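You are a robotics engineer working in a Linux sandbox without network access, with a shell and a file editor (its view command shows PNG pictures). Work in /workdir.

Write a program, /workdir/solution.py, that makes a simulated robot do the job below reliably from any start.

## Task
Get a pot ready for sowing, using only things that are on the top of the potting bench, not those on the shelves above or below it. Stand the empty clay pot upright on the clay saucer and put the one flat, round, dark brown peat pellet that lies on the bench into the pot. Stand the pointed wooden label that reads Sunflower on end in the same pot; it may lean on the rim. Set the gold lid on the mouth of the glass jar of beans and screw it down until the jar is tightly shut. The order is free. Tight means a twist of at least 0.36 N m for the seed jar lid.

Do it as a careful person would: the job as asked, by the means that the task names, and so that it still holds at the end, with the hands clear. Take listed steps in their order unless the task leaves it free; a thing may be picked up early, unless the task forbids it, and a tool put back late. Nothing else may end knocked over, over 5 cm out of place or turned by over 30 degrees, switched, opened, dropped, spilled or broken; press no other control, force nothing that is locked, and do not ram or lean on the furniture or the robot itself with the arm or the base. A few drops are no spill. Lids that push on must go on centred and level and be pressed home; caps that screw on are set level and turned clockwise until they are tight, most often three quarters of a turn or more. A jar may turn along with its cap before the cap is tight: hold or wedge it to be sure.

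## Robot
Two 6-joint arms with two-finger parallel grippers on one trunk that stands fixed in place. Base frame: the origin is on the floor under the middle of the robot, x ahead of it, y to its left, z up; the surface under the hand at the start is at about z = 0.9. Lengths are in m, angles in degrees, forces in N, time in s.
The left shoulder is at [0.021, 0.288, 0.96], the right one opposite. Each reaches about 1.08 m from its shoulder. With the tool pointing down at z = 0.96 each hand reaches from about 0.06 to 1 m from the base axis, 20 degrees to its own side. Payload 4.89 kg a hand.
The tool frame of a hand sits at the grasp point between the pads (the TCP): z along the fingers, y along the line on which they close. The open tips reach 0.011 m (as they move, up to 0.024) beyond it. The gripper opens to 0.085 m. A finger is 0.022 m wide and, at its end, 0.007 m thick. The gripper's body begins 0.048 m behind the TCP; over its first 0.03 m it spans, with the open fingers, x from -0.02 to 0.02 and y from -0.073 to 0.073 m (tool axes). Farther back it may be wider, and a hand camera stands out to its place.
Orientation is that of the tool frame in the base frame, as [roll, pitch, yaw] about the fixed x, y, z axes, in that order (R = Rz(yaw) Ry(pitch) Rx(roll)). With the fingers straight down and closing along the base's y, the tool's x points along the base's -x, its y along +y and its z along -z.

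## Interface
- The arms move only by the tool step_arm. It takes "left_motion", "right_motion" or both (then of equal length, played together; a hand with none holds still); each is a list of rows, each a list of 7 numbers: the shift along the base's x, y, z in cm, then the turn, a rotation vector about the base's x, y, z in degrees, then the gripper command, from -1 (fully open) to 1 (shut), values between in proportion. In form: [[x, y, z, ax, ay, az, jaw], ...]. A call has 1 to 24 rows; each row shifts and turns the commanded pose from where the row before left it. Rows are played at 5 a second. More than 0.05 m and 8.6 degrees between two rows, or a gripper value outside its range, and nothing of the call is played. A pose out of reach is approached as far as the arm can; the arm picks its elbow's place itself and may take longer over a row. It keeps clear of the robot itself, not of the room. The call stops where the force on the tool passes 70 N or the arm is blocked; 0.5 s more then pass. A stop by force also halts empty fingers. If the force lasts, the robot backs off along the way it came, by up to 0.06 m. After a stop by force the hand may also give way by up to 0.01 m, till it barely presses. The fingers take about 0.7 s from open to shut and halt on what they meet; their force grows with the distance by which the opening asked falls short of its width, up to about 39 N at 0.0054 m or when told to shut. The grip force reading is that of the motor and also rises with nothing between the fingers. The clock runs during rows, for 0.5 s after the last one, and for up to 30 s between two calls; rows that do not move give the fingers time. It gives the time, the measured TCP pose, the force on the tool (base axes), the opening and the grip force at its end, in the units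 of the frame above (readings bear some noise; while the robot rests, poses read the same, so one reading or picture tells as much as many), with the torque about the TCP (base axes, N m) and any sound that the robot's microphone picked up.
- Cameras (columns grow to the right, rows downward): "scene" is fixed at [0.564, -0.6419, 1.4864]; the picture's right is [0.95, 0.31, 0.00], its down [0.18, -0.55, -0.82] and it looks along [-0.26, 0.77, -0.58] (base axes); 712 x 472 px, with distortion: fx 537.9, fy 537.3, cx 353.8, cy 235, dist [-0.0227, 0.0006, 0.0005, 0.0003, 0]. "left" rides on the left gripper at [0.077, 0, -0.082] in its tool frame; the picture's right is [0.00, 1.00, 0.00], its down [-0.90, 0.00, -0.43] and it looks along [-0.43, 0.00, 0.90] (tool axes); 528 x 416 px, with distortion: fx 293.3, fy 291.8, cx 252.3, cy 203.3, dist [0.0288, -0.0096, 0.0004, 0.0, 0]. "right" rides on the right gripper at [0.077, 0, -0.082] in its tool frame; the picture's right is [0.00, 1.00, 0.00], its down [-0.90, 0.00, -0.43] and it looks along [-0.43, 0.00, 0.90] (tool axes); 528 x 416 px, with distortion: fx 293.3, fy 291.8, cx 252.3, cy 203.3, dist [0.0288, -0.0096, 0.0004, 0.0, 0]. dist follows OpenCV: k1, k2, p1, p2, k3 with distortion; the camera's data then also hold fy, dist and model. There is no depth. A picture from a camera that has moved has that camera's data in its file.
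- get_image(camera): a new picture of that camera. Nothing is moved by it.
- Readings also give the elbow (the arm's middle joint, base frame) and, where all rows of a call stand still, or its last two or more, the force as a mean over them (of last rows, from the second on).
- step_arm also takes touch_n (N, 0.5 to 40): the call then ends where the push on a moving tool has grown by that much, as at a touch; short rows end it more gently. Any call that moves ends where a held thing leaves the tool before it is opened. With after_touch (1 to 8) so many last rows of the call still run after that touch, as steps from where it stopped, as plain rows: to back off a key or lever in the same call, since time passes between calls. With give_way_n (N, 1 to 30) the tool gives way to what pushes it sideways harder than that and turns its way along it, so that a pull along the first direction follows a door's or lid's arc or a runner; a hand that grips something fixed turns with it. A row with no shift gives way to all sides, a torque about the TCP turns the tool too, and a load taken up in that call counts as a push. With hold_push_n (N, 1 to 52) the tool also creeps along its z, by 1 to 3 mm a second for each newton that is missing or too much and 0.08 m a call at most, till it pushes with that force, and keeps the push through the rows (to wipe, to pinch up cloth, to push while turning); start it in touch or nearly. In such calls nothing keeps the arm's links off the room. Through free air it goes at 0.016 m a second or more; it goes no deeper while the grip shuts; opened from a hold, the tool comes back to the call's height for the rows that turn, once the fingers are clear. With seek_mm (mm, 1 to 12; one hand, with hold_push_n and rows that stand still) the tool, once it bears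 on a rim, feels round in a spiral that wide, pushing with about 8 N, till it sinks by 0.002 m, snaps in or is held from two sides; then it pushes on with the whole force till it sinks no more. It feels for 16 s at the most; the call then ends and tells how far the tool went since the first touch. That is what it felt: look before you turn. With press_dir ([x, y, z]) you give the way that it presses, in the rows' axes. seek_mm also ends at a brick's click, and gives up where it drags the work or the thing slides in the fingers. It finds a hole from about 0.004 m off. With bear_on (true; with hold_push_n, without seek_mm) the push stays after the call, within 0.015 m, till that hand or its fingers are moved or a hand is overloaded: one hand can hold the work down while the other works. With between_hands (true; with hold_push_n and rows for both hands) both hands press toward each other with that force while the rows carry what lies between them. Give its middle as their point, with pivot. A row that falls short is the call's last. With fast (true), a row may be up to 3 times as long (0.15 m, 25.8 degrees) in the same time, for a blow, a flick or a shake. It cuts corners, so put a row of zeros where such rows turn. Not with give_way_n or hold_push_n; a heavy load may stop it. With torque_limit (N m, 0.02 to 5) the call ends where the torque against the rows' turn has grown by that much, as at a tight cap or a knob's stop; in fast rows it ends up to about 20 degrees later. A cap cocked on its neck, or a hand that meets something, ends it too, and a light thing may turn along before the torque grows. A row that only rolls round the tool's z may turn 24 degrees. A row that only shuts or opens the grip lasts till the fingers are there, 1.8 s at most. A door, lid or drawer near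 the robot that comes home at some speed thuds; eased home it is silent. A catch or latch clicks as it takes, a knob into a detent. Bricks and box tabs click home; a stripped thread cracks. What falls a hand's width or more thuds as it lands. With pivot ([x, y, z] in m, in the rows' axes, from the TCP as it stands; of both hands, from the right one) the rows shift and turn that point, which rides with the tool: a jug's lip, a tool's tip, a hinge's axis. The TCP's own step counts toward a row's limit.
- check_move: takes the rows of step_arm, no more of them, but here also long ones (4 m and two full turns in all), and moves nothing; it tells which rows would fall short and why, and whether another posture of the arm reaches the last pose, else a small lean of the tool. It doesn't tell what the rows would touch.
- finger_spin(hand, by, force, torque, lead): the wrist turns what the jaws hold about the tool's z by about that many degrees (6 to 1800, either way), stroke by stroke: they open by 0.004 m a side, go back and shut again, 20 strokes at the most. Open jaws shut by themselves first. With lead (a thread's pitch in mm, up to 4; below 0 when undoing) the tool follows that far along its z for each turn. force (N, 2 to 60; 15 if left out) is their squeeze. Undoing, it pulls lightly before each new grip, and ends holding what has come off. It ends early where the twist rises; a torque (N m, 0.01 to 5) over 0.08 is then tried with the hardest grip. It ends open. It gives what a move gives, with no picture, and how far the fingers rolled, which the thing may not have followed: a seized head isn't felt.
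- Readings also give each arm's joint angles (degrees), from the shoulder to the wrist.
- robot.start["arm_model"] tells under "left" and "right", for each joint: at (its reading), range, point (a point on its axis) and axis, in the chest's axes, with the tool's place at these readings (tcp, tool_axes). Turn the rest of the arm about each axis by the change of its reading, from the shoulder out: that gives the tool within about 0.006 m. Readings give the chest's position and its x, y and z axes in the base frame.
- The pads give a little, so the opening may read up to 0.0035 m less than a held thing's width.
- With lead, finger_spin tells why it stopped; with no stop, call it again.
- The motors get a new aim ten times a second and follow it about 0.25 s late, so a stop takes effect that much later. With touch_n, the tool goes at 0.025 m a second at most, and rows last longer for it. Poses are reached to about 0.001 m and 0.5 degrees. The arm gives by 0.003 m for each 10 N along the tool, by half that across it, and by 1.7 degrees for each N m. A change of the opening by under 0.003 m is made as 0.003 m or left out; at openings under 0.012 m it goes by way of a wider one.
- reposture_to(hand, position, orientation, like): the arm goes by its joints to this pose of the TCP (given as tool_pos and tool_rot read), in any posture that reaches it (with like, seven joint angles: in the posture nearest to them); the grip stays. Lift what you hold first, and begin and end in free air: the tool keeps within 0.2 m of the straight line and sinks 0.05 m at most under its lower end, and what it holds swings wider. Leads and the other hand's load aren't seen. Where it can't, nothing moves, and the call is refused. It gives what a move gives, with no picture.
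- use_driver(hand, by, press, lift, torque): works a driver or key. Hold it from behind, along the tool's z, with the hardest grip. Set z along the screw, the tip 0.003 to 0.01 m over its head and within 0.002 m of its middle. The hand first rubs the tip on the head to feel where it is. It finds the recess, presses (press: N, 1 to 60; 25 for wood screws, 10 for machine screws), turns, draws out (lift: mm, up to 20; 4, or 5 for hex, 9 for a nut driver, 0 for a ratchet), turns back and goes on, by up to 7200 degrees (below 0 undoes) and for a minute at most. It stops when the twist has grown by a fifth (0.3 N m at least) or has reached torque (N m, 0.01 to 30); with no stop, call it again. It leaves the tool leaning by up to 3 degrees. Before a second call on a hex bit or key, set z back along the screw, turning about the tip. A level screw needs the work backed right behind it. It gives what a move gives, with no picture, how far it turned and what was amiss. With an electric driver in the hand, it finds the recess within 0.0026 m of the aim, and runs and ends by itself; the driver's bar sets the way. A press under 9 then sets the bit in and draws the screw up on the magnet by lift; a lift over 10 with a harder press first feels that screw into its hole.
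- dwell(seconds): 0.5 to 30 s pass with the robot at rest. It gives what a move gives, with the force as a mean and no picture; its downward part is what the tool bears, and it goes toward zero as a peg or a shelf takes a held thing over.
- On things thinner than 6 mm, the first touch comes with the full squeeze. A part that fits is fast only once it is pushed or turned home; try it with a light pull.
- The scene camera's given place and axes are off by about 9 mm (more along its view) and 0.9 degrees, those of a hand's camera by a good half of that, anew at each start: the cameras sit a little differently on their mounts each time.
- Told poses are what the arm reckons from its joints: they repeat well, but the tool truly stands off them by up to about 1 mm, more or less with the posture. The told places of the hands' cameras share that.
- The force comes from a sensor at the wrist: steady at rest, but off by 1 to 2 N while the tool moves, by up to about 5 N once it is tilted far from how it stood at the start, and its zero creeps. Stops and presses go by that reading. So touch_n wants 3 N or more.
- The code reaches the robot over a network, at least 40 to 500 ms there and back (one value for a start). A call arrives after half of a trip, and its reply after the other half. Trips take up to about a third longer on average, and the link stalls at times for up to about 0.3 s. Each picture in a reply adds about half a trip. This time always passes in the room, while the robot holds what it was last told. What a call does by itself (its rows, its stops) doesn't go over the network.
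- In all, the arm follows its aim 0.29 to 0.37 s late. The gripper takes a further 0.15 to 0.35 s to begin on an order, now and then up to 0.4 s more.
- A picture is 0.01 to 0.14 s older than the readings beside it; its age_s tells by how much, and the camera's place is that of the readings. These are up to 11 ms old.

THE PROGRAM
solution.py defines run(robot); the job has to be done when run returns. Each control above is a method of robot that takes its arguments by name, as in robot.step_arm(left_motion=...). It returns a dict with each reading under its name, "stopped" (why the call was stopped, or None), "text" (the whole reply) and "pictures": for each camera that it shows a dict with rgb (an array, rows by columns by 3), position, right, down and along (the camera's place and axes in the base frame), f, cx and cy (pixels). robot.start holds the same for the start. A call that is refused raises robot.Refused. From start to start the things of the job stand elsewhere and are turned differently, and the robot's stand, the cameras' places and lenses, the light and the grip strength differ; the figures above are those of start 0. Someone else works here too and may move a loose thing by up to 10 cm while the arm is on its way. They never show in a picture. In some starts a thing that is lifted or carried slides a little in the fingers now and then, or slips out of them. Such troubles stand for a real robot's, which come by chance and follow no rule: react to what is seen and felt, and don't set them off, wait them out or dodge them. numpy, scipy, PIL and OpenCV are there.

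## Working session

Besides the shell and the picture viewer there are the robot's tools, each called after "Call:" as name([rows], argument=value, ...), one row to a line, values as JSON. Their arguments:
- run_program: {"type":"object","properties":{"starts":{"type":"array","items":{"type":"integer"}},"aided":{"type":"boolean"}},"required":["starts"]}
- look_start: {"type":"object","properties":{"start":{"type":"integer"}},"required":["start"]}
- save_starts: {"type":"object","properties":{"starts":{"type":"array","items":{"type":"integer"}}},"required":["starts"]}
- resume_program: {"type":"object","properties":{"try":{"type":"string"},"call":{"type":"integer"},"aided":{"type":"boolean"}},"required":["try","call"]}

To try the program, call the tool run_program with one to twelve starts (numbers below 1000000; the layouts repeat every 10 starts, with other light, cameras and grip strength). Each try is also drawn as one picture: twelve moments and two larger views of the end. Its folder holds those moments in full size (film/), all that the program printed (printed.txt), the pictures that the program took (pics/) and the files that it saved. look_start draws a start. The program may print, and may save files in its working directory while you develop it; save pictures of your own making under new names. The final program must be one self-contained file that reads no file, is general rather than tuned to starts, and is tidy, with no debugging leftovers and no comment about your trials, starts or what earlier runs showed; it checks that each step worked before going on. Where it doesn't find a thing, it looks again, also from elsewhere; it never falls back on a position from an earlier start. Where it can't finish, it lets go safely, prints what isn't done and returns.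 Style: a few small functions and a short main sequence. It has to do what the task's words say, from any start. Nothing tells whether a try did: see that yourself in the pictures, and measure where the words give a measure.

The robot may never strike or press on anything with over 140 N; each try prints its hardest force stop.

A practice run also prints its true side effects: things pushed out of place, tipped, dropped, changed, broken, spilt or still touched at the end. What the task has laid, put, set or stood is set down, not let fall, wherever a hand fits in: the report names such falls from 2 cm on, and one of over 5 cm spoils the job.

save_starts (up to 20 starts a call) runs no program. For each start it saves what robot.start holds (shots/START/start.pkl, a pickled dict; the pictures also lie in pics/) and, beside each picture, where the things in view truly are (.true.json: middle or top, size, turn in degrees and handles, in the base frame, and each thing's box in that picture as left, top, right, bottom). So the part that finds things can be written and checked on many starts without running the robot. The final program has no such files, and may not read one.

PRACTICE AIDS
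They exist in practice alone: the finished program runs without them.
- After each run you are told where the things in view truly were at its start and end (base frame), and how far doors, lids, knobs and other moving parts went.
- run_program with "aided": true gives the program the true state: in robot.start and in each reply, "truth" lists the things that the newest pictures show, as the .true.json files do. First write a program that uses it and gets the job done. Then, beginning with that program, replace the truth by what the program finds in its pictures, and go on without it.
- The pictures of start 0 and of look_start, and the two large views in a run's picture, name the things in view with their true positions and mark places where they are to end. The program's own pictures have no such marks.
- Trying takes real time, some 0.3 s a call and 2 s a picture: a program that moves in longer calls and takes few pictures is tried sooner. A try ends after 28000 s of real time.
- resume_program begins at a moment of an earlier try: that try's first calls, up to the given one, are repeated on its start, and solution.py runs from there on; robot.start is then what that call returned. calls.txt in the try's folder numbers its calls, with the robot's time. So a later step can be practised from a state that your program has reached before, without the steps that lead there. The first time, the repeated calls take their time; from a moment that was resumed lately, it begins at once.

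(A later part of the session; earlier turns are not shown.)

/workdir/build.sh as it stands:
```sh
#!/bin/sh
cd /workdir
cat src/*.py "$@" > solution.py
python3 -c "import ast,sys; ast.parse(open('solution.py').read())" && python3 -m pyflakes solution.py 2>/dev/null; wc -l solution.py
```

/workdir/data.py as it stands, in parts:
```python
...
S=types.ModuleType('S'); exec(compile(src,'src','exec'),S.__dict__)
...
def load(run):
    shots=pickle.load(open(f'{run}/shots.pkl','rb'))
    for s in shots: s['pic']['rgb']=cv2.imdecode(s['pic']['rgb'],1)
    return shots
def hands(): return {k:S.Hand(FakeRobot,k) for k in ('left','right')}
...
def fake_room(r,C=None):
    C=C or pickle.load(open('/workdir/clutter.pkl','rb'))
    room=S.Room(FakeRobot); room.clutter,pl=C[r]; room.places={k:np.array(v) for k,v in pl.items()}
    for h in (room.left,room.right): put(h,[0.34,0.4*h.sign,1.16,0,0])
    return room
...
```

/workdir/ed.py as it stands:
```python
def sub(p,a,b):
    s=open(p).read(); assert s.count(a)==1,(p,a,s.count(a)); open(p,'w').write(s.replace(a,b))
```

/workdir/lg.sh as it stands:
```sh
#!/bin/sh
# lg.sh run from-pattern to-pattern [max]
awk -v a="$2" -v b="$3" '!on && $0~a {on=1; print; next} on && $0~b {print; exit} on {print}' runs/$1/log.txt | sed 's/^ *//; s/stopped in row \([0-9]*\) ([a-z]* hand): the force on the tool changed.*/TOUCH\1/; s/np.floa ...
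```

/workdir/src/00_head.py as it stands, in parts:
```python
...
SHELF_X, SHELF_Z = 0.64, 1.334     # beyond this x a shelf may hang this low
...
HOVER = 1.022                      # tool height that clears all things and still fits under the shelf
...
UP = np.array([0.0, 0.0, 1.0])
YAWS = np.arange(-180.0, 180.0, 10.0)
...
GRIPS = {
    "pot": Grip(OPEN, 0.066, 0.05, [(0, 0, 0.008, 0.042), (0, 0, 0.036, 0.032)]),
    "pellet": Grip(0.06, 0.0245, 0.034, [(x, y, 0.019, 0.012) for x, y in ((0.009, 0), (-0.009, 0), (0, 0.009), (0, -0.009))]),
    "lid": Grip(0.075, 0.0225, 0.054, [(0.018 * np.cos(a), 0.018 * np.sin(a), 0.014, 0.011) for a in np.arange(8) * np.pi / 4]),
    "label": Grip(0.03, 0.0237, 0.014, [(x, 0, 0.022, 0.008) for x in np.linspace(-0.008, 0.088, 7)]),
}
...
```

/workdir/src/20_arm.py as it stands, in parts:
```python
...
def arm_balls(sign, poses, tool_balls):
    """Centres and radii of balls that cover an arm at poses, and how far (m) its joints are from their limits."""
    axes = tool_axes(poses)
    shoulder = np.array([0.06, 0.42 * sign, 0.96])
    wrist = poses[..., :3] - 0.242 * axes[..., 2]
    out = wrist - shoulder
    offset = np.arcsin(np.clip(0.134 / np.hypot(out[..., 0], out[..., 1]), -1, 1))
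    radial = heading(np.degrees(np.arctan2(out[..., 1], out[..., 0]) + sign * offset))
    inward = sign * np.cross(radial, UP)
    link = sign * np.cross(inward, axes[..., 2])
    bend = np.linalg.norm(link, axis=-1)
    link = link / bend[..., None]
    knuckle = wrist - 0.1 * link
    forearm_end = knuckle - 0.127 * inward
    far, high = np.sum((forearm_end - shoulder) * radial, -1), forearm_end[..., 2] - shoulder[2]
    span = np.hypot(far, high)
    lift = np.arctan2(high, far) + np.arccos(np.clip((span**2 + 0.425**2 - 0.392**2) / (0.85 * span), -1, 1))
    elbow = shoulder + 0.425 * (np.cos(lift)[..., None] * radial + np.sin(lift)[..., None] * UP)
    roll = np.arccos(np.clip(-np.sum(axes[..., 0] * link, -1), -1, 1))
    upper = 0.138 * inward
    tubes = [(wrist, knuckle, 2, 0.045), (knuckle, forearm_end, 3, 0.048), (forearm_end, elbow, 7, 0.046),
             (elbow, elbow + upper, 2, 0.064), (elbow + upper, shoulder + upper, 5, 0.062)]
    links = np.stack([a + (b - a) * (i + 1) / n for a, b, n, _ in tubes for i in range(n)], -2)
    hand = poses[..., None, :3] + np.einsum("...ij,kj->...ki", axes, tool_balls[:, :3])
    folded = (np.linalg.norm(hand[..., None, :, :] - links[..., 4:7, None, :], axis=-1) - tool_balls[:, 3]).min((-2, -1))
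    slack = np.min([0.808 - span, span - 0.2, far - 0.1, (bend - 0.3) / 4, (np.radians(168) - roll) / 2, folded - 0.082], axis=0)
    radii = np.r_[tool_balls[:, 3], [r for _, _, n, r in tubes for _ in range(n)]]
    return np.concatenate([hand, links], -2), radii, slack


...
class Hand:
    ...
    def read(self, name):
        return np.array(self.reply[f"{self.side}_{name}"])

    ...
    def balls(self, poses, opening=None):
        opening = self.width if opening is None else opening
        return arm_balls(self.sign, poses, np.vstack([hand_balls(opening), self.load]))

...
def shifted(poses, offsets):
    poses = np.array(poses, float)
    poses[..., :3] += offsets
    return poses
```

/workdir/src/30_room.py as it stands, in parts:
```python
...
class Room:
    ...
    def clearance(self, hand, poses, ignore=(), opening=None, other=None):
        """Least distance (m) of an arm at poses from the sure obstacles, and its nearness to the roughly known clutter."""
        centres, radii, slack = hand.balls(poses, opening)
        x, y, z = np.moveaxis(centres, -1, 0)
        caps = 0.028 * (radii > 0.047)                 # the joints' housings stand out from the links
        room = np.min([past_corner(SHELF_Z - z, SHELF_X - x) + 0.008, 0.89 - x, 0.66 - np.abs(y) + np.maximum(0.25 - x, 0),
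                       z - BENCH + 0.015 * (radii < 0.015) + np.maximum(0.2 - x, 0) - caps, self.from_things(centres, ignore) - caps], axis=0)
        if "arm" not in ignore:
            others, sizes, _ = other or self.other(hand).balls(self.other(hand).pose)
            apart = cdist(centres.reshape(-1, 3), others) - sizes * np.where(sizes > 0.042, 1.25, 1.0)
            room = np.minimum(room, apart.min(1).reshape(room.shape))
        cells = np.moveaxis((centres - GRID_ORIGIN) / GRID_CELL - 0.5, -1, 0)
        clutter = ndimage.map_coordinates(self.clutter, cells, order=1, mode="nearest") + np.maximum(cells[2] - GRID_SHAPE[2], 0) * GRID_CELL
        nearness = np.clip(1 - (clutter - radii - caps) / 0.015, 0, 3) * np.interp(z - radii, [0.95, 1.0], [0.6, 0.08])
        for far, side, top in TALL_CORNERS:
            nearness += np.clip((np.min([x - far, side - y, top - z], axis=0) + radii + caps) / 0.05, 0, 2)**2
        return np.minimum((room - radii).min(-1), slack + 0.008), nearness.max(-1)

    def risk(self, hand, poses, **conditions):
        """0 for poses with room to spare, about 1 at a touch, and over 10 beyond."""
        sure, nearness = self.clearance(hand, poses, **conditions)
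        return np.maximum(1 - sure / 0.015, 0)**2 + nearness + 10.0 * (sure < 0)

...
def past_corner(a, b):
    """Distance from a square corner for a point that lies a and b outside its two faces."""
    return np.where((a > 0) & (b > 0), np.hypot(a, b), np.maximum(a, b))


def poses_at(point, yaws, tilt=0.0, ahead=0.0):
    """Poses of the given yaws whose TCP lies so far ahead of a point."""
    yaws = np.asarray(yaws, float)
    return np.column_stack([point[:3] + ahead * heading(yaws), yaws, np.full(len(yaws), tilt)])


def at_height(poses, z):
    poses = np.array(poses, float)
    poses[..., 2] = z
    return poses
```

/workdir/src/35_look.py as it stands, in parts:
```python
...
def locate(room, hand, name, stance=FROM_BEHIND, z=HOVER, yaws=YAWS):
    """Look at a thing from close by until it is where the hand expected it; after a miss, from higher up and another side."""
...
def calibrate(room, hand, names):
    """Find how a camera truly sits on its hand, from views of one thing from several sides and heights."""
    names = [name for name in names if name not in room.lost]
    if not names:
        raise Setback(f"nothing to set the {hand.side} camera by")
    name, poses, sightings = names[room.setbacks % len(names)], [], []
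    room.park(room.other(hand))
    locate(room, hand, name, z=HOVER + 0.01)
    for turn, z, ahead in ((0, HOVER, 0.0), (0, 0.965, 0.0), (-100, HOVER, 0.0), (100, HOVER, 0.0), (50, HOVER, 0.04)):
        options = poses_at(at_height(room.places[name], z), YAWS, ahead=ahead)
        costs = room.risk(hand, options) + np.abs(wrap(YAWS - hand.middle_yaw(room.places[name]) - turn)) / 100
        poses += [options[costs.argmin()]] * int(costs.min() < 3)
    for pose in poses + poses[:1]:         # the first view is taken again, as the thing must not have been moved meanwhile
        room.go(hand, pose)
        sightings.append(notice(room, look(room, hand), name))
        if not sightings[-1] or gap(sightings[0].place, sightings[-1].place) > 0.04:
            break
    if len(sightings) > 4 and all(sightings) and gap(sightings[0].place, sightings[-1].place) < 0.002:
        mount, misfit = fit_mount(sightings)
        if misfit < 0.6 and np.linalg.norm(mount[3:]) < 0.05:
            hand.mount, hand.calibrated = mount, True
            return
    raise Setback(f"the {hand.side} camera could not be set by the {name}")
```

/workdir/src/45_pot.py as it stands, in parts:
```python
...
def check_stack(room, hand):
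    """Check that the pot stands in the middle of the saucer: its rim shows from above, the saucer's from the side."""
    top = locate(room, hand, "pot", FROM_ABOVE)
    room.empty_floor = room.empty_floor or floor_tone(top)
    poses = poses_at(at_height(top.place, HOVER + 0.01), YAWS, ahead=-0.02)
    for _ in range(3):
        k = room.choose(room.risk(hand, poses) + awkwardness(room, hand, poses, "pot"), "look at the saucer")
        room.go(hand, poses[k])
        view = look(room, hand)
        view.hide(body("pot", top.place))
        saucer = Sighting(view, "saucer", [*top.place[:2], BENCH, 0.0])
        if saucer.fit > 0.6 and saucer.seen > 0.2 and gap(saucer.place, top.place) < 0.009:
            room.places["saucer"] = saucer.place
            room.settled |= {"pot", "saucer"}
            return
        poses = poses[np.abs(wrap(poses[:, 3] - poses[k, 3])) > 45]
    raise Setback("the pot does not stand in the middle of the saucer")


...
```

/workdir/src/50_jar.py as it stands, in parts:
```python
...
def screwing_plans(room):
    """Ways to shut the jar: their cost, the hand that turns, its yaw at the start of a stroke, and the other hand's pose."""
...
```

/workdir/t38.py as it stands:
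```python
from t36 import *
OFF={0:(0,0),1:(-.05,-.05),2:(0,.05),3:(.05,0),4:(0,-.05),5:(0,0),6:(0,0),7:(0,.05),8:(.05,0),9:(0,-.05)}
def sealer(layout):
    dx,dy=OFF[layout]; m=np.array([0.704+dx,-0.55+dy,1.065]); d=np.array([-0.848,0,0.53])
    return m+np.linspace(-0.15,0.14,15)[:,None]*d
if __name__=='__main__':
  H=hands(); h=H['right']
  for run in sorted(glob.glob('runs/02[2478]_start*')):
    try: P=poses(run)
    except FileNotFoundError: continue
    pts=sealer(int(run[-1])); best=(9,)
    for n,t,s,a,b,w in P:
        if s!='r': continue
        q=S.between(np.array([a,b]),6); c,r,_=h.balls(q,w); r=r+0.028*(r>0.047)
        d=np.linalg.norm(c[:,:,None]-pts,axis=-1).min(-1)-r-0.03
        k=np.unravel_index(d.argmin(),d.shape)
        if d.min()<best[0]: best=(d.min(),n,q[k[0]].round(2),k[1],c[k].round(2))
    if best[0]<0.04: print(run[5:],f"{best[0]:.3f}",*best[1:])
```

```bash
cd /workdir && cat > t43.py <<'E'
from t38 import *
C=pickle.load(open('clutter.pkl','rb'))
for key in list(C)[:10]:
    room=fake_room(key,C); lay=int(key[-1]); pl=room.places; out=[]
    for pot in (pl['pot'],S.at_height(pl['saucer'],0.905)):
        pl['pot']=pot; p=min(S.screwing_plans(room),key=lambda p:p[0]); out.append(f"{p[0]:.2f}{p[1].side[0]}")
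    h=room.right
    for z,st in ((S.HOVER,S.FROM_ABOVE),(S.HOVER+0.03,S.FROM_ABOVE),(S.HOVER,(0,-0.02))):
        r=room.risk(h,S.poses_at(S.at_height(pot,z),S.YAWS,*st)); out.append(f"{r.min():.2f}/{(r<0.5).sum()}")
    print(lay,*out)
E
python3 t43.py > o1.txt; python3 - <<'E'
from ed import sub
sub('src/20_arm.py','''    tubes = [(wrist, knuckle, 2, 0.045), (knuckle, forearm_end, 3, 0.048), (forearm_end, elbow, 7, 0.046),
             (elbow, elbow + upper, 2, 0.064), (elbow + upper, shoulder + upper, 5, 0.062)]
''','''    crest = knuckle - 0.058 * link + 0.03 * UP             # the end of the knuckle's housing, which rises as the hand leans
    tubes = [(wrist, knuckle, 2, 0.045), (knuckle, forearm_end, 3, 0.048), (forearm_end, elbow, 7, 0.046),
             (elbow, elbow + upper, 2, 0.064), (elbow + upper, shoulder + upper, 5, 0.062), (knuckle, crest, 1, 0.018)]
''')
sub('src/30_room.py','past_corner(SHELF_Z - z, SHELF_X - x) + 0.008,','2 * past_corner(SHELF_Z - z, SHELF_X - x) - radii,')
sub('src/45_pot.py','poses_at(at_height(top.place, HOVER + 0.01), YAWS, ahead=-0.02)','poses_at(at_height(top.place, HOVER), YAWS, ahead=-0.02)')
sub('src/35_look.py','locate(room, hand, name, z=HOVER + 0.01)','locate(room, hand, name)')
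E
python3 t43.py > o2.txt; paste -d'|' o1.txt o2.txt; python3 - <<'E'
from data import *
H=hands(); h=H['left']
for p in ([0.768,0.094,1.0203,0,-12],[0.754,0.057,1.0255,-40,-12],[0.76,0.094,1.022,0,0]):
    c,r,s=h.balls(np.array(p)); print((c[:,2]+r)[c[:,0]+r>0.64].max().round(4), c[-1].round(3))
E
```

```text
1 0.39l 0.31l 0.00/25 0.00/9 0.00/34|1 0.39l 0.31l 0.00/24 0.00/9 0.00/34
2 0.30l 0.30l 0.00/25 0.00/13 0.00/33|2 0.30l 0.30l 0.00/25 0.00/11 0.00/33
3 0.42l 0.30l 0.00/34 0.00/15 0.00/34|3 0.42l 0.30l 0.00/34 0.00/13 0.00/34
4 0.45l 0.30l 0.00/35 0.00/18 0.00/33|4 0.45l 0.30l 0.00/35 0.00/18 0.00/33
5 0.44l 0.31l 0.00/34 0.00/19 0.00/34|5 0.44l 0.31l 0.00/34 0.00/17 0.00/34
6 0.36l 0.39l 0.00/34 0.00/34 0.00/33|6 0.36l 0.39l 0.00/34 0.00/34 0.00/33
7 0.62l 0.30l 0.00/34 0.00/15 0.00/34|7 0.62l 0.30l 0.00/34 0.00/15 0.00/34
8 0.32l 0.30l 0.00/34 0.00/13 0.00/33|8 0.32l 0.30l 0.00/34 0.00/13 0.00/33
9 0.34l 0.63l 0.00/34 0.00/19 0.00/33|9 0.34l 0.63l 0.00/34 0.00/19 0.00/33
0 0.52l 0.30l 0.00/34 0.00/19 0.00/34|0 0.52l 0.30l 0.00/34 0.00/19 0.00/34
1.3369 [0.668 0.131 1.319]
1.341 [0.646 0.075 1.323]
1.324 [0.607 0.135 1.294]
```

```bash
cd /workdir && ./build.sh exp/debug.py
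```

```text
1352 solution.py
```

Call:
run_program(starts=[105,108], aided=true)

```text
start 105: the program ran to its end; ended at 358 s after 341 calls; force stops 0; side effects: none; picture: runs/034_start105/film.png
truly, at the start (base frame, m): clay pot middle [0.394, -0.115, 0.937], turned -115.0 degrees; clay saucer middle [0.592, -0.043, 0.907], turned 3.0 degrees; peat pellet middle [0.467, 0.079, 0.904], turned -149.0 degrees; plant label middle [0.388, -0.222, 0.901], turned 136.0 degrees; seed jar middle [0.559, 0.086, 0.944], turned 109.0 degrees; seed jar lid middle [0.45, 0.25, 0.906], turned 180.0 degrees; heat mat dial middle [0.712, 0.258, 0.94], turned to -60.0 degrees (shut -60.0, open 60.0); seedling tray middle [0.46, 0.47, 0.934], turned 180.0 degrees; heat mat middle [0.73, 0.397, 0.916], turned -90.0 degrees; garden trowel middle [0.477, -0.381, 0.913], turned -172.0 degrees
truly, at the end (base frame, m): clay pot middle [0.592, -0.04, 0.942], turned -110.0 degrees; clay saucer middle [0.592, -0.043, 0.907], turned 3.0 degrees; plant label middle [0.603, -0.037, 0.958], turned 12.0 degrees; seed jar middle [0.559, 0.086, 0.944], turned 109.0 degrees; garden trowel middle [0.477, -0.381, 0.913], turned -172.0 degrees; seedling tray middle [0.46, 0.47, 0.934], turned 180.0 degrees; seed pouch middle [0.43, -0.58, 0.901], its own corners [[0.466, -0.512, 0.9], [0.382, -0.519, 0.9], [0.393, -0.649, 0.9], [0.478, -0.641, 0.9]], 100% lying open; hand brush middle [0.519, -0.67, 0.939], turned 180.0 degrees; seed jar lid middle [0.559, 0.086, 0.985], turned -60.0 degrees
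truly, parts that move: heat mat dial turns from -60 (shut) to 60 (open) degrees: -60 at the start, -60 to -60 on the way, -60 at the end; bag sealer press arm turns from -32 (shut) to 0 (open) degrees: -32 at the start, -32 to -32 on the way, -32 at the end
The lid is tight at 0.56 N m.
Done.
calls 341 pics 55 real 796 cpu 33

start 108: the program ran to its end; ended at 1285 s after 944 calls; force stops 0; side effects: plant tag on the floor; plant tag was dropped, not set down; picture: runs/034_start108/film.png
truly, at the start (base frame, m): clay pot middle [0.44, -0.197, 0.937], turned 122.0 degrees; clay saucer middle [0.643, -0.198, 0.907], turned -9.0 degrees; peat pellet middle [0.595, -0.066, 0.904], turned -96.0 degrees; plant label middle [0.535, -0.239, 0.901], turned -82.0 degrees; seed jar middle [0.71, 0.093, 0.944], turned 107.0 degrees; seed jar lid middle [0.5, 0.25, 0.906], turned -180.0 degrees; peat pellet middle [0.824, 0.108, 1.364], turned -90.0 degrees; heat mat dial middle [0.762, 0.258, 0.94], turned to -60.0 degrees (shut -60.0, open 60.0); peat pellet middle [0.832, 0.059, 1.364], turned -94.0 degrees; peat pellet middle [0.822, 0.011, 1.364], turned -92.0 degrees; peat pellet middle [0.876, 0.108, 1.364], turned -89.0 degrees; seedling tray middle [0.51, 0.47, 0.934], turned -180.0 degrees; peat pellet middle [0.881, 0.059, 1.364], turned -93.0 degrees; heat mat middle [0.78, 0.398, 0.916], turned -90.0 degrees; peat pellet middle [0.875, 0.011, 1.364], turned -93.0 degrees
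truly, at the end (base frame, m): clay pot middle [0.642, -0.198, 0.942], turned 130.0 degrees; clay saucer middle [0.643, -0.198, 0.907], turned -9.0 degrees; peat pellet middle [0.642, -0.198, 0.915], turned -91.0 degrees; plant label middle [0.278, -0.2, 0.001], turned 0.0 degrees; seed jar middle [0.71, 0.094, 0.944], turned 108.0 degrees; garden trowel middle [0.528, -0.38, 0.913], turned -172.0 degrees; seedling tray middle [0.51, 0.47, 0.934], turned -180.0 degrees; seed pouch middle [0.48, -0.58, 0.901], its own corners [[0.517, -0.512, 0.9], [0.432, -0.519, 0.9], [0.443, -0.648, 0.9], [0.528, -0.641, 0.9]], 100% lying open; hand brush middle [0.57, -0.67, 0.939], turned -180.0 degrees
truly, parts that move: heat mat dial turns from -60 (shut) to 60 (open) degrees: -60 at the start, -60 to -60 on the way, -60 at the end; bag sealer press arm turns from -32 (shut) to 0 (open) degrees: -32 at the start, -32 to -32 on the way, -32 at the end
The lid is tight at 0.55 N m.
Setback: the label does not go into the pot
Setback: the label is not to be seen
Setback: the label was not found
Setback: the label was not found
Setback: the label was not found
Setback: the label was not found
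Setback: the label was not found
Setback: the label was not found
Not in place: label.
calls 944 pics 218 real 2354 cpu 200
```

```bash
cd /workdir && W=135 ./lg.sh 034_start108 "= front" "check_contents label" 200 | grep -v -E "image|notice|seen label|> locate" | tail -n +8 | head -62
```

```text
#318 t417 r n9 [0.5392 -0.2799 0.9516] [-82.4 -0.4] w 0.0299 F [-0.5, -0.2, -0.2] Tz -0.02 
#320 t418 r n1 [0.5392 -0.2794 0.9288] [-82.3 -0.4] w 0.0299 F [-0.3, -0.1, -0.4] Tz 0.0 
#321 t421 r n10 {'touch_n': 4.0} [0.5393 -0.2793 0.9234] [-82.2 -0.4] w 0.0299 F [-0.3, -0.5, 1.1] Tz 0.01 TOUCH10
> close_on label
#322 t422 r n1 [0.5392 -0.2793 0.9239] [-82.2 -0.3] w 0.018 F [-0.7, 0.4, 1.8] Tz 0.0 
* label (0.534, -0.239, 0.9, -82.0, 0)
#324 t424 r n2 [0.5394 -0.2793 0.9318] [-82.3 -0.4] w 0.018 F [-0.3, -0.2, -0.5] Tz -0.03 
* label (0.534, -0.239, 0.908, -82.0, 0)
#326 t429 r n13 [0.4712 -0.221 0.9317] [13. 0.1] w 0.018 F [0.3, -0.3, 0.0] Tz -0.02 
* label (0.432, -0.23, 0.907, 13.0, 1)
#328 t432 r n10 [0.427 -0.2137 0.9316] [82.6 0.4] w 0.018 F [0.3, 0.6, -0.8] Tz -0.01 
* label (0.422, -0.254, 0.906, 83.0, 1)
#330 t436 r n14 [0.3542 -0.2004 0.9319] [179.8 0.3] w 0.018 F [0.0, 0.2, -0.6] Tz -0.01 
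* label (0.395, -0.2, 0.907, 180.0, 1)
#332 t438 r n1 [0.3546 -0.2004 0.9287] [179.8 0.3] w 0.018 F [0.5, -0.4, -0.1] Tz -0.01 
* label (0.395, -0.2, 0.904, 180.0, 1)
> release [(0.3937), (-0.19999999999999984), 0.9, 0.0]
#333 t440 r n1 [0.3545 -0.2004 0.9288] [179.8 0.3] w 0.05 F [0.6, -0.3, 0.0] Tz -0.01 
* label (0.395, -0.201, 0.9, 179.0, 0)
#335 t441 r n1 [0.3546 -0.2006 0.9234] [179.8 0.3] w 0.05 F [-0.1, -0.2, 0.1] Tz 0.0 
> close_on label
#336 t443 r n6 {'touch_n': 4.0} [0.3548 -0.2003 0.9076] [179.8 0.3] w 0.05 F [-0.2, 0.1, 0.5] Tz 0.01 
#337 t445 r n1 [0.3561 -0.2003 0.9076] [179.8 0.7] w 0.0176 F [-0.7, -0.7, 0.0] Tz -0.01 
* label (0.395, -0.2, 0.9, 180.0, 0)
#339 t447 r n4 [0.3566 -0.2002 0.9348] [179.8 0.8] w 0.0176 F [-0.2, 0.2, -1.1] Tz -0.03 
* label (0.396, -0.2, 0.927, 180.0, 0)
#341 t451 r n11 [0.473 -0.182 0.9434] [100.8 15.1] w 0.0176 F [-0.9, 0.2, -1.3] Tz -0.05 
* label (0.48, -0.218, 0.913, 101.0, 14)
#343 t456 r n16 [0.6405 -0.1986 1.0794] [-8.4 57.2] w 0.0176 F [-1.1, -1.4, 0.1] Tz 0.27 
* label (0.625, -0.196, 0.997, -9.0, 56)
#345 t458 r n3 [0.6653 -0.2042 1.0898] [-20.1 70.3] w 0.0176 F [-2.1, -1.9, 0.0] Tz 0.44 
* label (0.658, -0.202, 0.999, -20.0, 70)
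#346 t460 r n17 {'touch_n': 3.0} [0.6653 -0.2043 1.063] [-20.1 70.2] w 0.0176 F [-1.2, -3.4, 0.5] Tz 0.58 TOUCH8
* label (0.658, -0.201, 0.973, -20.0, 69)
! Setback the label does not go into the pot
> let_go
> let_go
#348 t462 r n4 [0.6654 -0.2044 1.0911] [-20.1 70.2] w 0.0176 F [-1.8, -2.6, 0.7] Tz 0.51 
* label (0.658, -0.202, 1.001, -20.0, 70)
#350 t466 r n9 [0.581 -0.1943 1.0542] [35.5 32.3] w 0.0176 F [-0.2, -0.3, -0.3] Tz 0.03 
* label (0.557, -0.212, 0.998, 35.0, 32)
#352 t470 r n15 [0.4421 -0.1857 0.9638] [139.8 16.7] w 0.0176 F [0.2, -0.3, -1.1] Tz -0.03 
* label (0.47, -0.209, 0.931, 140.0, 16)
#354 t472 r n6 [0.356 -0.2008 0.9637] [179.7 0.8] w 0.0176 F [0.2, 0.5, -0.6] Tz 0.0 
* label (0.395, -0.201, 0.956, 180.0, 0)
#355 t477 r n16 {'touch_n': 4.0} [0.3559 -0.2 0.9075] [179.7 0.8] w 0.0176 F [-0.6, -0.7, 0.2] Tz 0.0 TOUCH16
* label (0.395, -0.201, 0.9, 180.0, 0)
> release [(0.3559), (-0.2), 0.9, 0.0]
#356 t478 r n1 [0.3559 -0.2001 0.9075] [179.7 0.8] w 0.0295 F [-0.6, -0.6, 0.3] Tz 0.01 
#358 t481 r n8 [0.3559 -0.2004 1.0225] [179.7 0.8] w 0.0295 F [-0.8, -0.3, -0.2] Tz -0.03 
#359 t483 r n1 [0.3559 -0.2004 1.0223] [179.7 0.8] w 0.0853 F [-0.8, -0.3, -0.2] Tz -0.02 
> check_contents label
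```

```bash
cd /workdir && W=125 ./lg.sh 034_start108 "#359 t483" "not to be seen" 400 | grep -v -E "image|> notice|l n[0-9]" | grep -E -B3 -A1 "\* label|seen label|= front|TOUCH|heard|> (stand|take|feel|reach)" | grep -v "^--" | head -40; echo; grep -n "heard" runs/034_start108/log.txt | cut -c1-160; for r in runs/028_start7[04579] runs/034_start105; do grep -E "r n[0-9]+ .*\] \[ *-?[0-9.]+ +(69|70)\.[0-9 ]*\] w 0.01" $r/log.txt | sed 's/^ *//; s/stopped in row \([0-9]*\).*/TOUCH\1/; s/  */ /g' | cut -c1-130; done
```

```text
> search ['label']
#364 t491 r n17 [0.3399 -0.4003 1.1599] [-0.2 0.2] w 0.0853 F [0.3, 0.7, -0.2] Tz -0.02 
= 0.36970000000000003 {'jar': array([0.7101, 0.0948, 0.9 , 0.]), 'saucer': array([0.642 , -0.1985, 0.9 , 0.]), 'pot': array([
> stand_label
> look_into_pot
= seen pot [0.6418 -0.1977 0.905 0.] fit 1.00 seen 1.00 err [-0.2 0.3]
= seen pot [0.6418 -0.1977 0.905 0.] fit 1.00 seen 1.00 err [-0.2 0.3]
= seen pot [0.6418 -0.1977 0.905 0.] fit 1.00 seen 1.00 err [-0.2 0.3]
> take_label
> feel_front
#386 t522 r n1 [0.6979 -0.2093 1.0226] [-10. -11.8] w 0.0302 F [-0.1, 0.1, -0.1] Tz -0.02 
#390 t530 r n14 [0.3913 -0.2185 0.9565] [149.2 -1.3] w 0.0302 F [0.1, 0.0, -0.9] Tz 0.0 
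#392 t532 r n5 [0.3359 -0.2208 0.94] [179.6 0.2] w 0.0302 F [-0.4, 0.2, -0.4] Tz -0.01 
#393 t535 r n10 {'touch_n': 4.0} [0.336 -0.2208 0.9126] [179.6 0.2] w 0.0302 F [-0.1, 0.4, 0.7] Tz 0.0 
* label (0.388, -0.2, 0.882, 180.0, 32)
#394 t538 r n24 {'touch_n': 4.0} [0.3588 -0.22 0.9123] [179.6 0.3] w 0.0302 F [-0.4, 0.8, -0.1] Tz 0.0 TOUCH14
#396 t540 r n1 [0.3543 -0.2202 0.9125] [179.6 0.2] w 0.0302 F [0.2, -0.1, 0.2] Tz -0.03 
#398 t543 r n8 [0.3545 -0.2204 1.022] [179.6 0.2] w 0.0302 F [0.0, 0.2, -0.5] Tz -0.03 
#399 t545 r n1 [0.3547 -0.2204 1.0221] [179.6 0.3] w 0.085 F [0.0, 0.3, -0.7] Tz -0.03 
= front 0.3698
> reach_for label
> locate label (0.0, 0.0)

547:      #394 t538 r n24 {'touch_n': 4.0} [ 0.3588 -0.22    0.9123] [179.6   0.3] w 0.0302 F [-0.4, 0.8, -0.1] Tz 0.0 stopped in row 14 (right hand): the force
#332 t469 r n6 [ 0.6052 -0.0587 1.0893] [10. 69.8] w 0.0176 F [-1.7, 1.5, 0.2] Tz -0.25 
#333 t473 r n17 {'touch_n': 3.0} [ 0.6051 -0.0589 1.013 ] [10. 69.7] w 0.0176 F [-1.2, 1.8, 2.7] Tz -0.24 TOUCH17
#332 t400 r n6 [ 0.62 -0.1963 1.0896] [-20.1 69.9] w 0.0176 F [2.1, -0.4, 2.8] Tz -0.05 
#333 t404 r n17 {'touch_n': 3.0} [ 0.6196 -0.196 1.0101] [-20.2 69.8] w 0.0176 F [2.8, -0.6, 4.3] Tz -0.01 TOUCH17
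#334 t414 r n7 [ 0.6152 -0.0378 1.0886] [ 9.6 70.2] w 0.0175 F [-0.1, 2.0, -0.5] Tz -0.34 
#335 t418 r n17 {'touch_n': 3.0} [ 0.6152 -0.0373 1.0144] [ 9.8 70.1] w 0.0175 F [1.5, 2.7, 0.5] Tz -0.34 TOUCH17
#349 t505 r n5 [ 0.6427 -0.0259 1.0892] [10.1 70. ] w 0.0177 F [2.1, -1.6, -1.4] Tz 0.19 
#350 t510 r n17 {'touch_n': 3.0} [ 0.6424 -0.0255 1.0104] [ 9.9 70. ] w 0.0177 F [2.6, -0.9, 0.4] Tz 0.12 TOUCH17
#354 t385 r n6 [ 0.6018 -0.1734 1.0898] [ 0.2 70.1] w 0.0176 F [2.5, 1.6, -1.3] Tz -0.21 
#355 t389 r n17 {'touch_n': 3.0} [ 0.6023 -0.1736 1.0112] [ 0. 70.] w 0.0176 F [2.7, 2.7, 0.0] Tz -0.32 TOUCH17
#327 t338 r n8 [ 0.6156 -0.0353 1.0896] [ 9.8 70.1] w 0.0176 F [1.9, 1.6, -1.9] Tz -0.17 
#328 t343 r n17 {'touch_n': 3.0} [ 0.6151 -0.0354 1.0128] [ 9.9 70. ] w 0.0176 F [2.0, 1.6, -1.5] Tz -0.17 TOUCH17
```

```bash
cd /workdir && python3 - <<'E'
from data import *
H=hands(); h=H['right']; h.load=S.shifted(S.GRIPS['label'].balls,-S.LABEL_DEPTH*S.UP)
for p in ([0.6653,-0.2043,1.063,-20.1,70],[0.6653,-0.2043,1.013,-20.1,70],[0.62,-0.196,1.063,-20,70],[0.6024,-0.1736,1.05,0,70],[0.6051,-0.0589,1.05,10,70]):
    c,r,s=h.balls(np.array(p),0.018); n=len(r)-20
    d=np.linalg.norm(c[:n,None]-c[None,n+4:n+12],axis=-1)-r[:n,None]-r[None,n+4:n+12]; k=np.unravel_index(d.argmin(),d.shape)
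    print(p,'slack',round(float(s),3),'hand-forearm',d.min().round(3),k,'camera',c[2].round(3),'top',(c[:,2]+r)[c[:,0]+r>0.64].max().round(3),'knuckle',c[n+1].round(3),'fe',c[n+4].round(3))
E
python3 - <<'E'
import cv2,glob,numpy as np
print(sorted(glob.glob('/workdir/runs/034_start108/film/*'))[6:9], open('/workdir/runs/034_start108/calls.txt').read().split('\n')[344:347])
E
```

```text
[0.6653, -0.2043, 1.063, -20.1, 70] slack 0.018 hand-forearm 0.052 (np.int64(4), np.int64(0)) camera [ 0.556 -0.164  1.017] top 1.104 knuckle [ 0.411 -0.142  1.056] fe [ 0.457 -0.26   1.056]
[0.6653, -0.2043, 1.013, -20.1, 70] slack 0.018 hand-forearm 0.052 (np.int64(4), np.int64(0)) camera [ 0.556 -0.164  0.967] top 1.054 knuckle [ 0.411 -0.142  1.006] fe [ 0.457 -0.26   1.006]
[0.62, -0.196, 1.063, -20, 70] slack 0.016 hand-forearm 0.05 (np.int64(4), np.int64(0)) camera [ 0.51  -0.156  1.017] top 1.068 knuckle [ 0.365 -0.137  1.057] fe [ 0.417 -0.253  1.057]
['/workdir/runs/034_start108/film/06_433s.png', '/workdir/runs/034_start108/film/07_625s.png', '/workdir/runs/034_start108/film/08_730s.png'] ['345 457.5 s step_arm', '346 459.8 s step_arm', '347 460.1 s check_move']Traceback (most recent call last):
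  File "<stdin>", line 6, in <module>
    return umr_maximum(a, axis, None, out, keepdims, initial, where)
ValueError: zero-size array to reduction operation maximum which has no identity
```

```bash
cd /workdir && ls src && cat build.sh && wc -l src/* && grep -n "def at_front" -A40 src/45_pot.py
```

```text
00_head.py
10_view.py
15_find.py
20_arm.py
30_room.py
35_look.py
40_handle.py
45_pot.py
50_jar.py
90_main.py
#!/bin/sh
cd /workdir
cat src/*.py "$@" > solution.py
python3 -c "import ast,sys; ast.parse(open('solution.py').read())" && python3 -m pyflakes solution.py 2>/dev/null; wc -l solution.py
   90 src/00_head.py
   76 src/10_view.py
  217 src/15_find.py
  177 src/20_arm.py
  136 src/30_room.py
  110 src/35_look.py
  103 src/40_handle.py
  200 src/45_pot.py
  122 src/50_jar.py
   55 src/90_main.py
 1286 total
141:def at_front(room, hand, beyond, z, y):
142-    """A free pose near y that faces away from the bench, so far beyond its front edge."""
143-    spots = np.array([[room.front - beyond, side, z, 180.0, 0.0] for side in np.arange(-0.36, 0.37, 0.02)])
144-    costs = room.risk(hand, np.stack([spots, at_height(spots, HOVER)]), opening=0.05).max(0)
145-    costs += np.abs(spots[:, 1] - y) / 2 + np.abs(hand.unwound(spots)[:, 3] - hand.pose[3]) / 1500
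146-    return spots[room.choose(costs, "go to the bench's edge")]
147-
148-
149-def feel_front(room, hand):
150-    """Find the bench's front edge by a light touch of the fingertips."""
151-    hand.grip(GRIPS["label"].opening)
152-    above = at_front(room, hand, 0.035, BENCH + 0.04, room.places["label"][1])
153-    room.go(hand, above)
154-    beside = at_height(above, BENCH + 0.012)
155-    if hand.feel(beside, 0.003):
156-        room.front -= 0.03
157-        raise Setback("the bench reaches farther out than it looked")
158-    if not hand.feel(shifted(beside, [0.12, 0.0, 0.0])):
159-        raise Setback("the bench's edge is not to be felt")
160-    room.front = hand.pose[0] + FINGER_WIDTH / 2
161-    hand.glide(shifted(hand.pose, [-0.005, 0.0, 0.0]))
162-    withdraw(hand)
163-
164-
165-def take_label(room, hand):
166-    """Fingertips alone hold the thin label badly: lay its blunt end over the bench's edge, and take it deeper there."""
167-    feel_front(room, hand)
168-    reach_for(room, hand, "label")
169-    close_on(room, hand, "label")
170-    lift(hand, 0.008)
171-    spot = at_front(room, hand, FINGER_WIDTH / 2 + 0.005, hand.pose[2], hand.pose[1])
172-    room.go(hand, spot)
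173-    laid = at_height(spot, BENCH + GRIPS["label"].height)
174-    hand.glide(shifted(laid, 0.005 * UP), 0.004)           # any lower, fingers that lost hold would tip it off the bench
175-    release(room, hand, [spot[0] + LABEL_GRIP, spot[1], BENCH, 0.0], 0.05)
176-    hand.glide(laid)
177-    close_on(room, hand, "label", LABEL_DEPTH)
178-    lift(hand, LABEL_DEPTH + 0.012)
179-
180-
181-def stand_label(room):
```

```bash
cd /workdir && grep -n "def stand_label" -B2 -A70 src/*.py
```

```text
src/45_pot.py-179-
src/45_pot.py-180-
src/45_pot.py:181:def stand_label(room):
src/45_pot.py-182-    if min(grasp_costs(room, hand, "label", ignore=("arm",))[1].min() for hand in (room.left, room.right)) >= 10:
src/45_pot.py-183-        room.park(room.left)
src/45_pot.py-184-        draw_label_clear(room, room.right)
src/45_pot.py-185-    hand = better_hand(room, "label")
src/45_pot.py-186-    pot = look_into_pot(room, hand).place
src/45_pot.py-187-    ends = poses_at(at_height(pot, POT_FLOOR + top_of("pellet")), YAWS, LABEL_TILT, -0.003)
src/45_pot.py-188-    ends[:, :3] -= tool_axes(ends) @ LABEL_TIP
src/45_pot.py-189-    ways = np.stack([shifted(ends, offset) for offset in (0.0, 0.075 * UP, -0.07 * heading(YAWS))])
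src/45_pot.py-190-    take_label(room, hand)
src/45_pot.py-191-    costs = room.risk(hand, ways, ignore=("pot", "saucer", "pellet")).max(0) + (wrap(YAWS - hand.middle_yaw(pot)) / 200)**2
src/45_pot.py-192-    end = ends[room.choose(costs + awkwardness(room, hand, ends, "pot"), "stand the label in the pot")]
src/45_pot.py-193-    room.go(hand, shifted(end, 0.078 * UP))
src/45_pot.py-194-    hand.feel(shifted(end, -0.004 * UP), 0.005, 3.0)
src/45_pot.py-195-    if hand.pose[2] > end[2] + 0.03:
src/45_pot.py-196-        check_hold(hand)
src/45_pot.py-197-        raise Setback("the label does not go into the pot")
src/45_pot.py-198-    release(room, hand, at_height(shifted([*pot[:3], 0.0], 0.03 * heading(end[3])), POT_FLOOR + top_of("pellet")), 0.04)
src/45_pot.py-199-    withdraw(hand)
src/45_pot.py-200-    check_contents(room, hand, "label")
```

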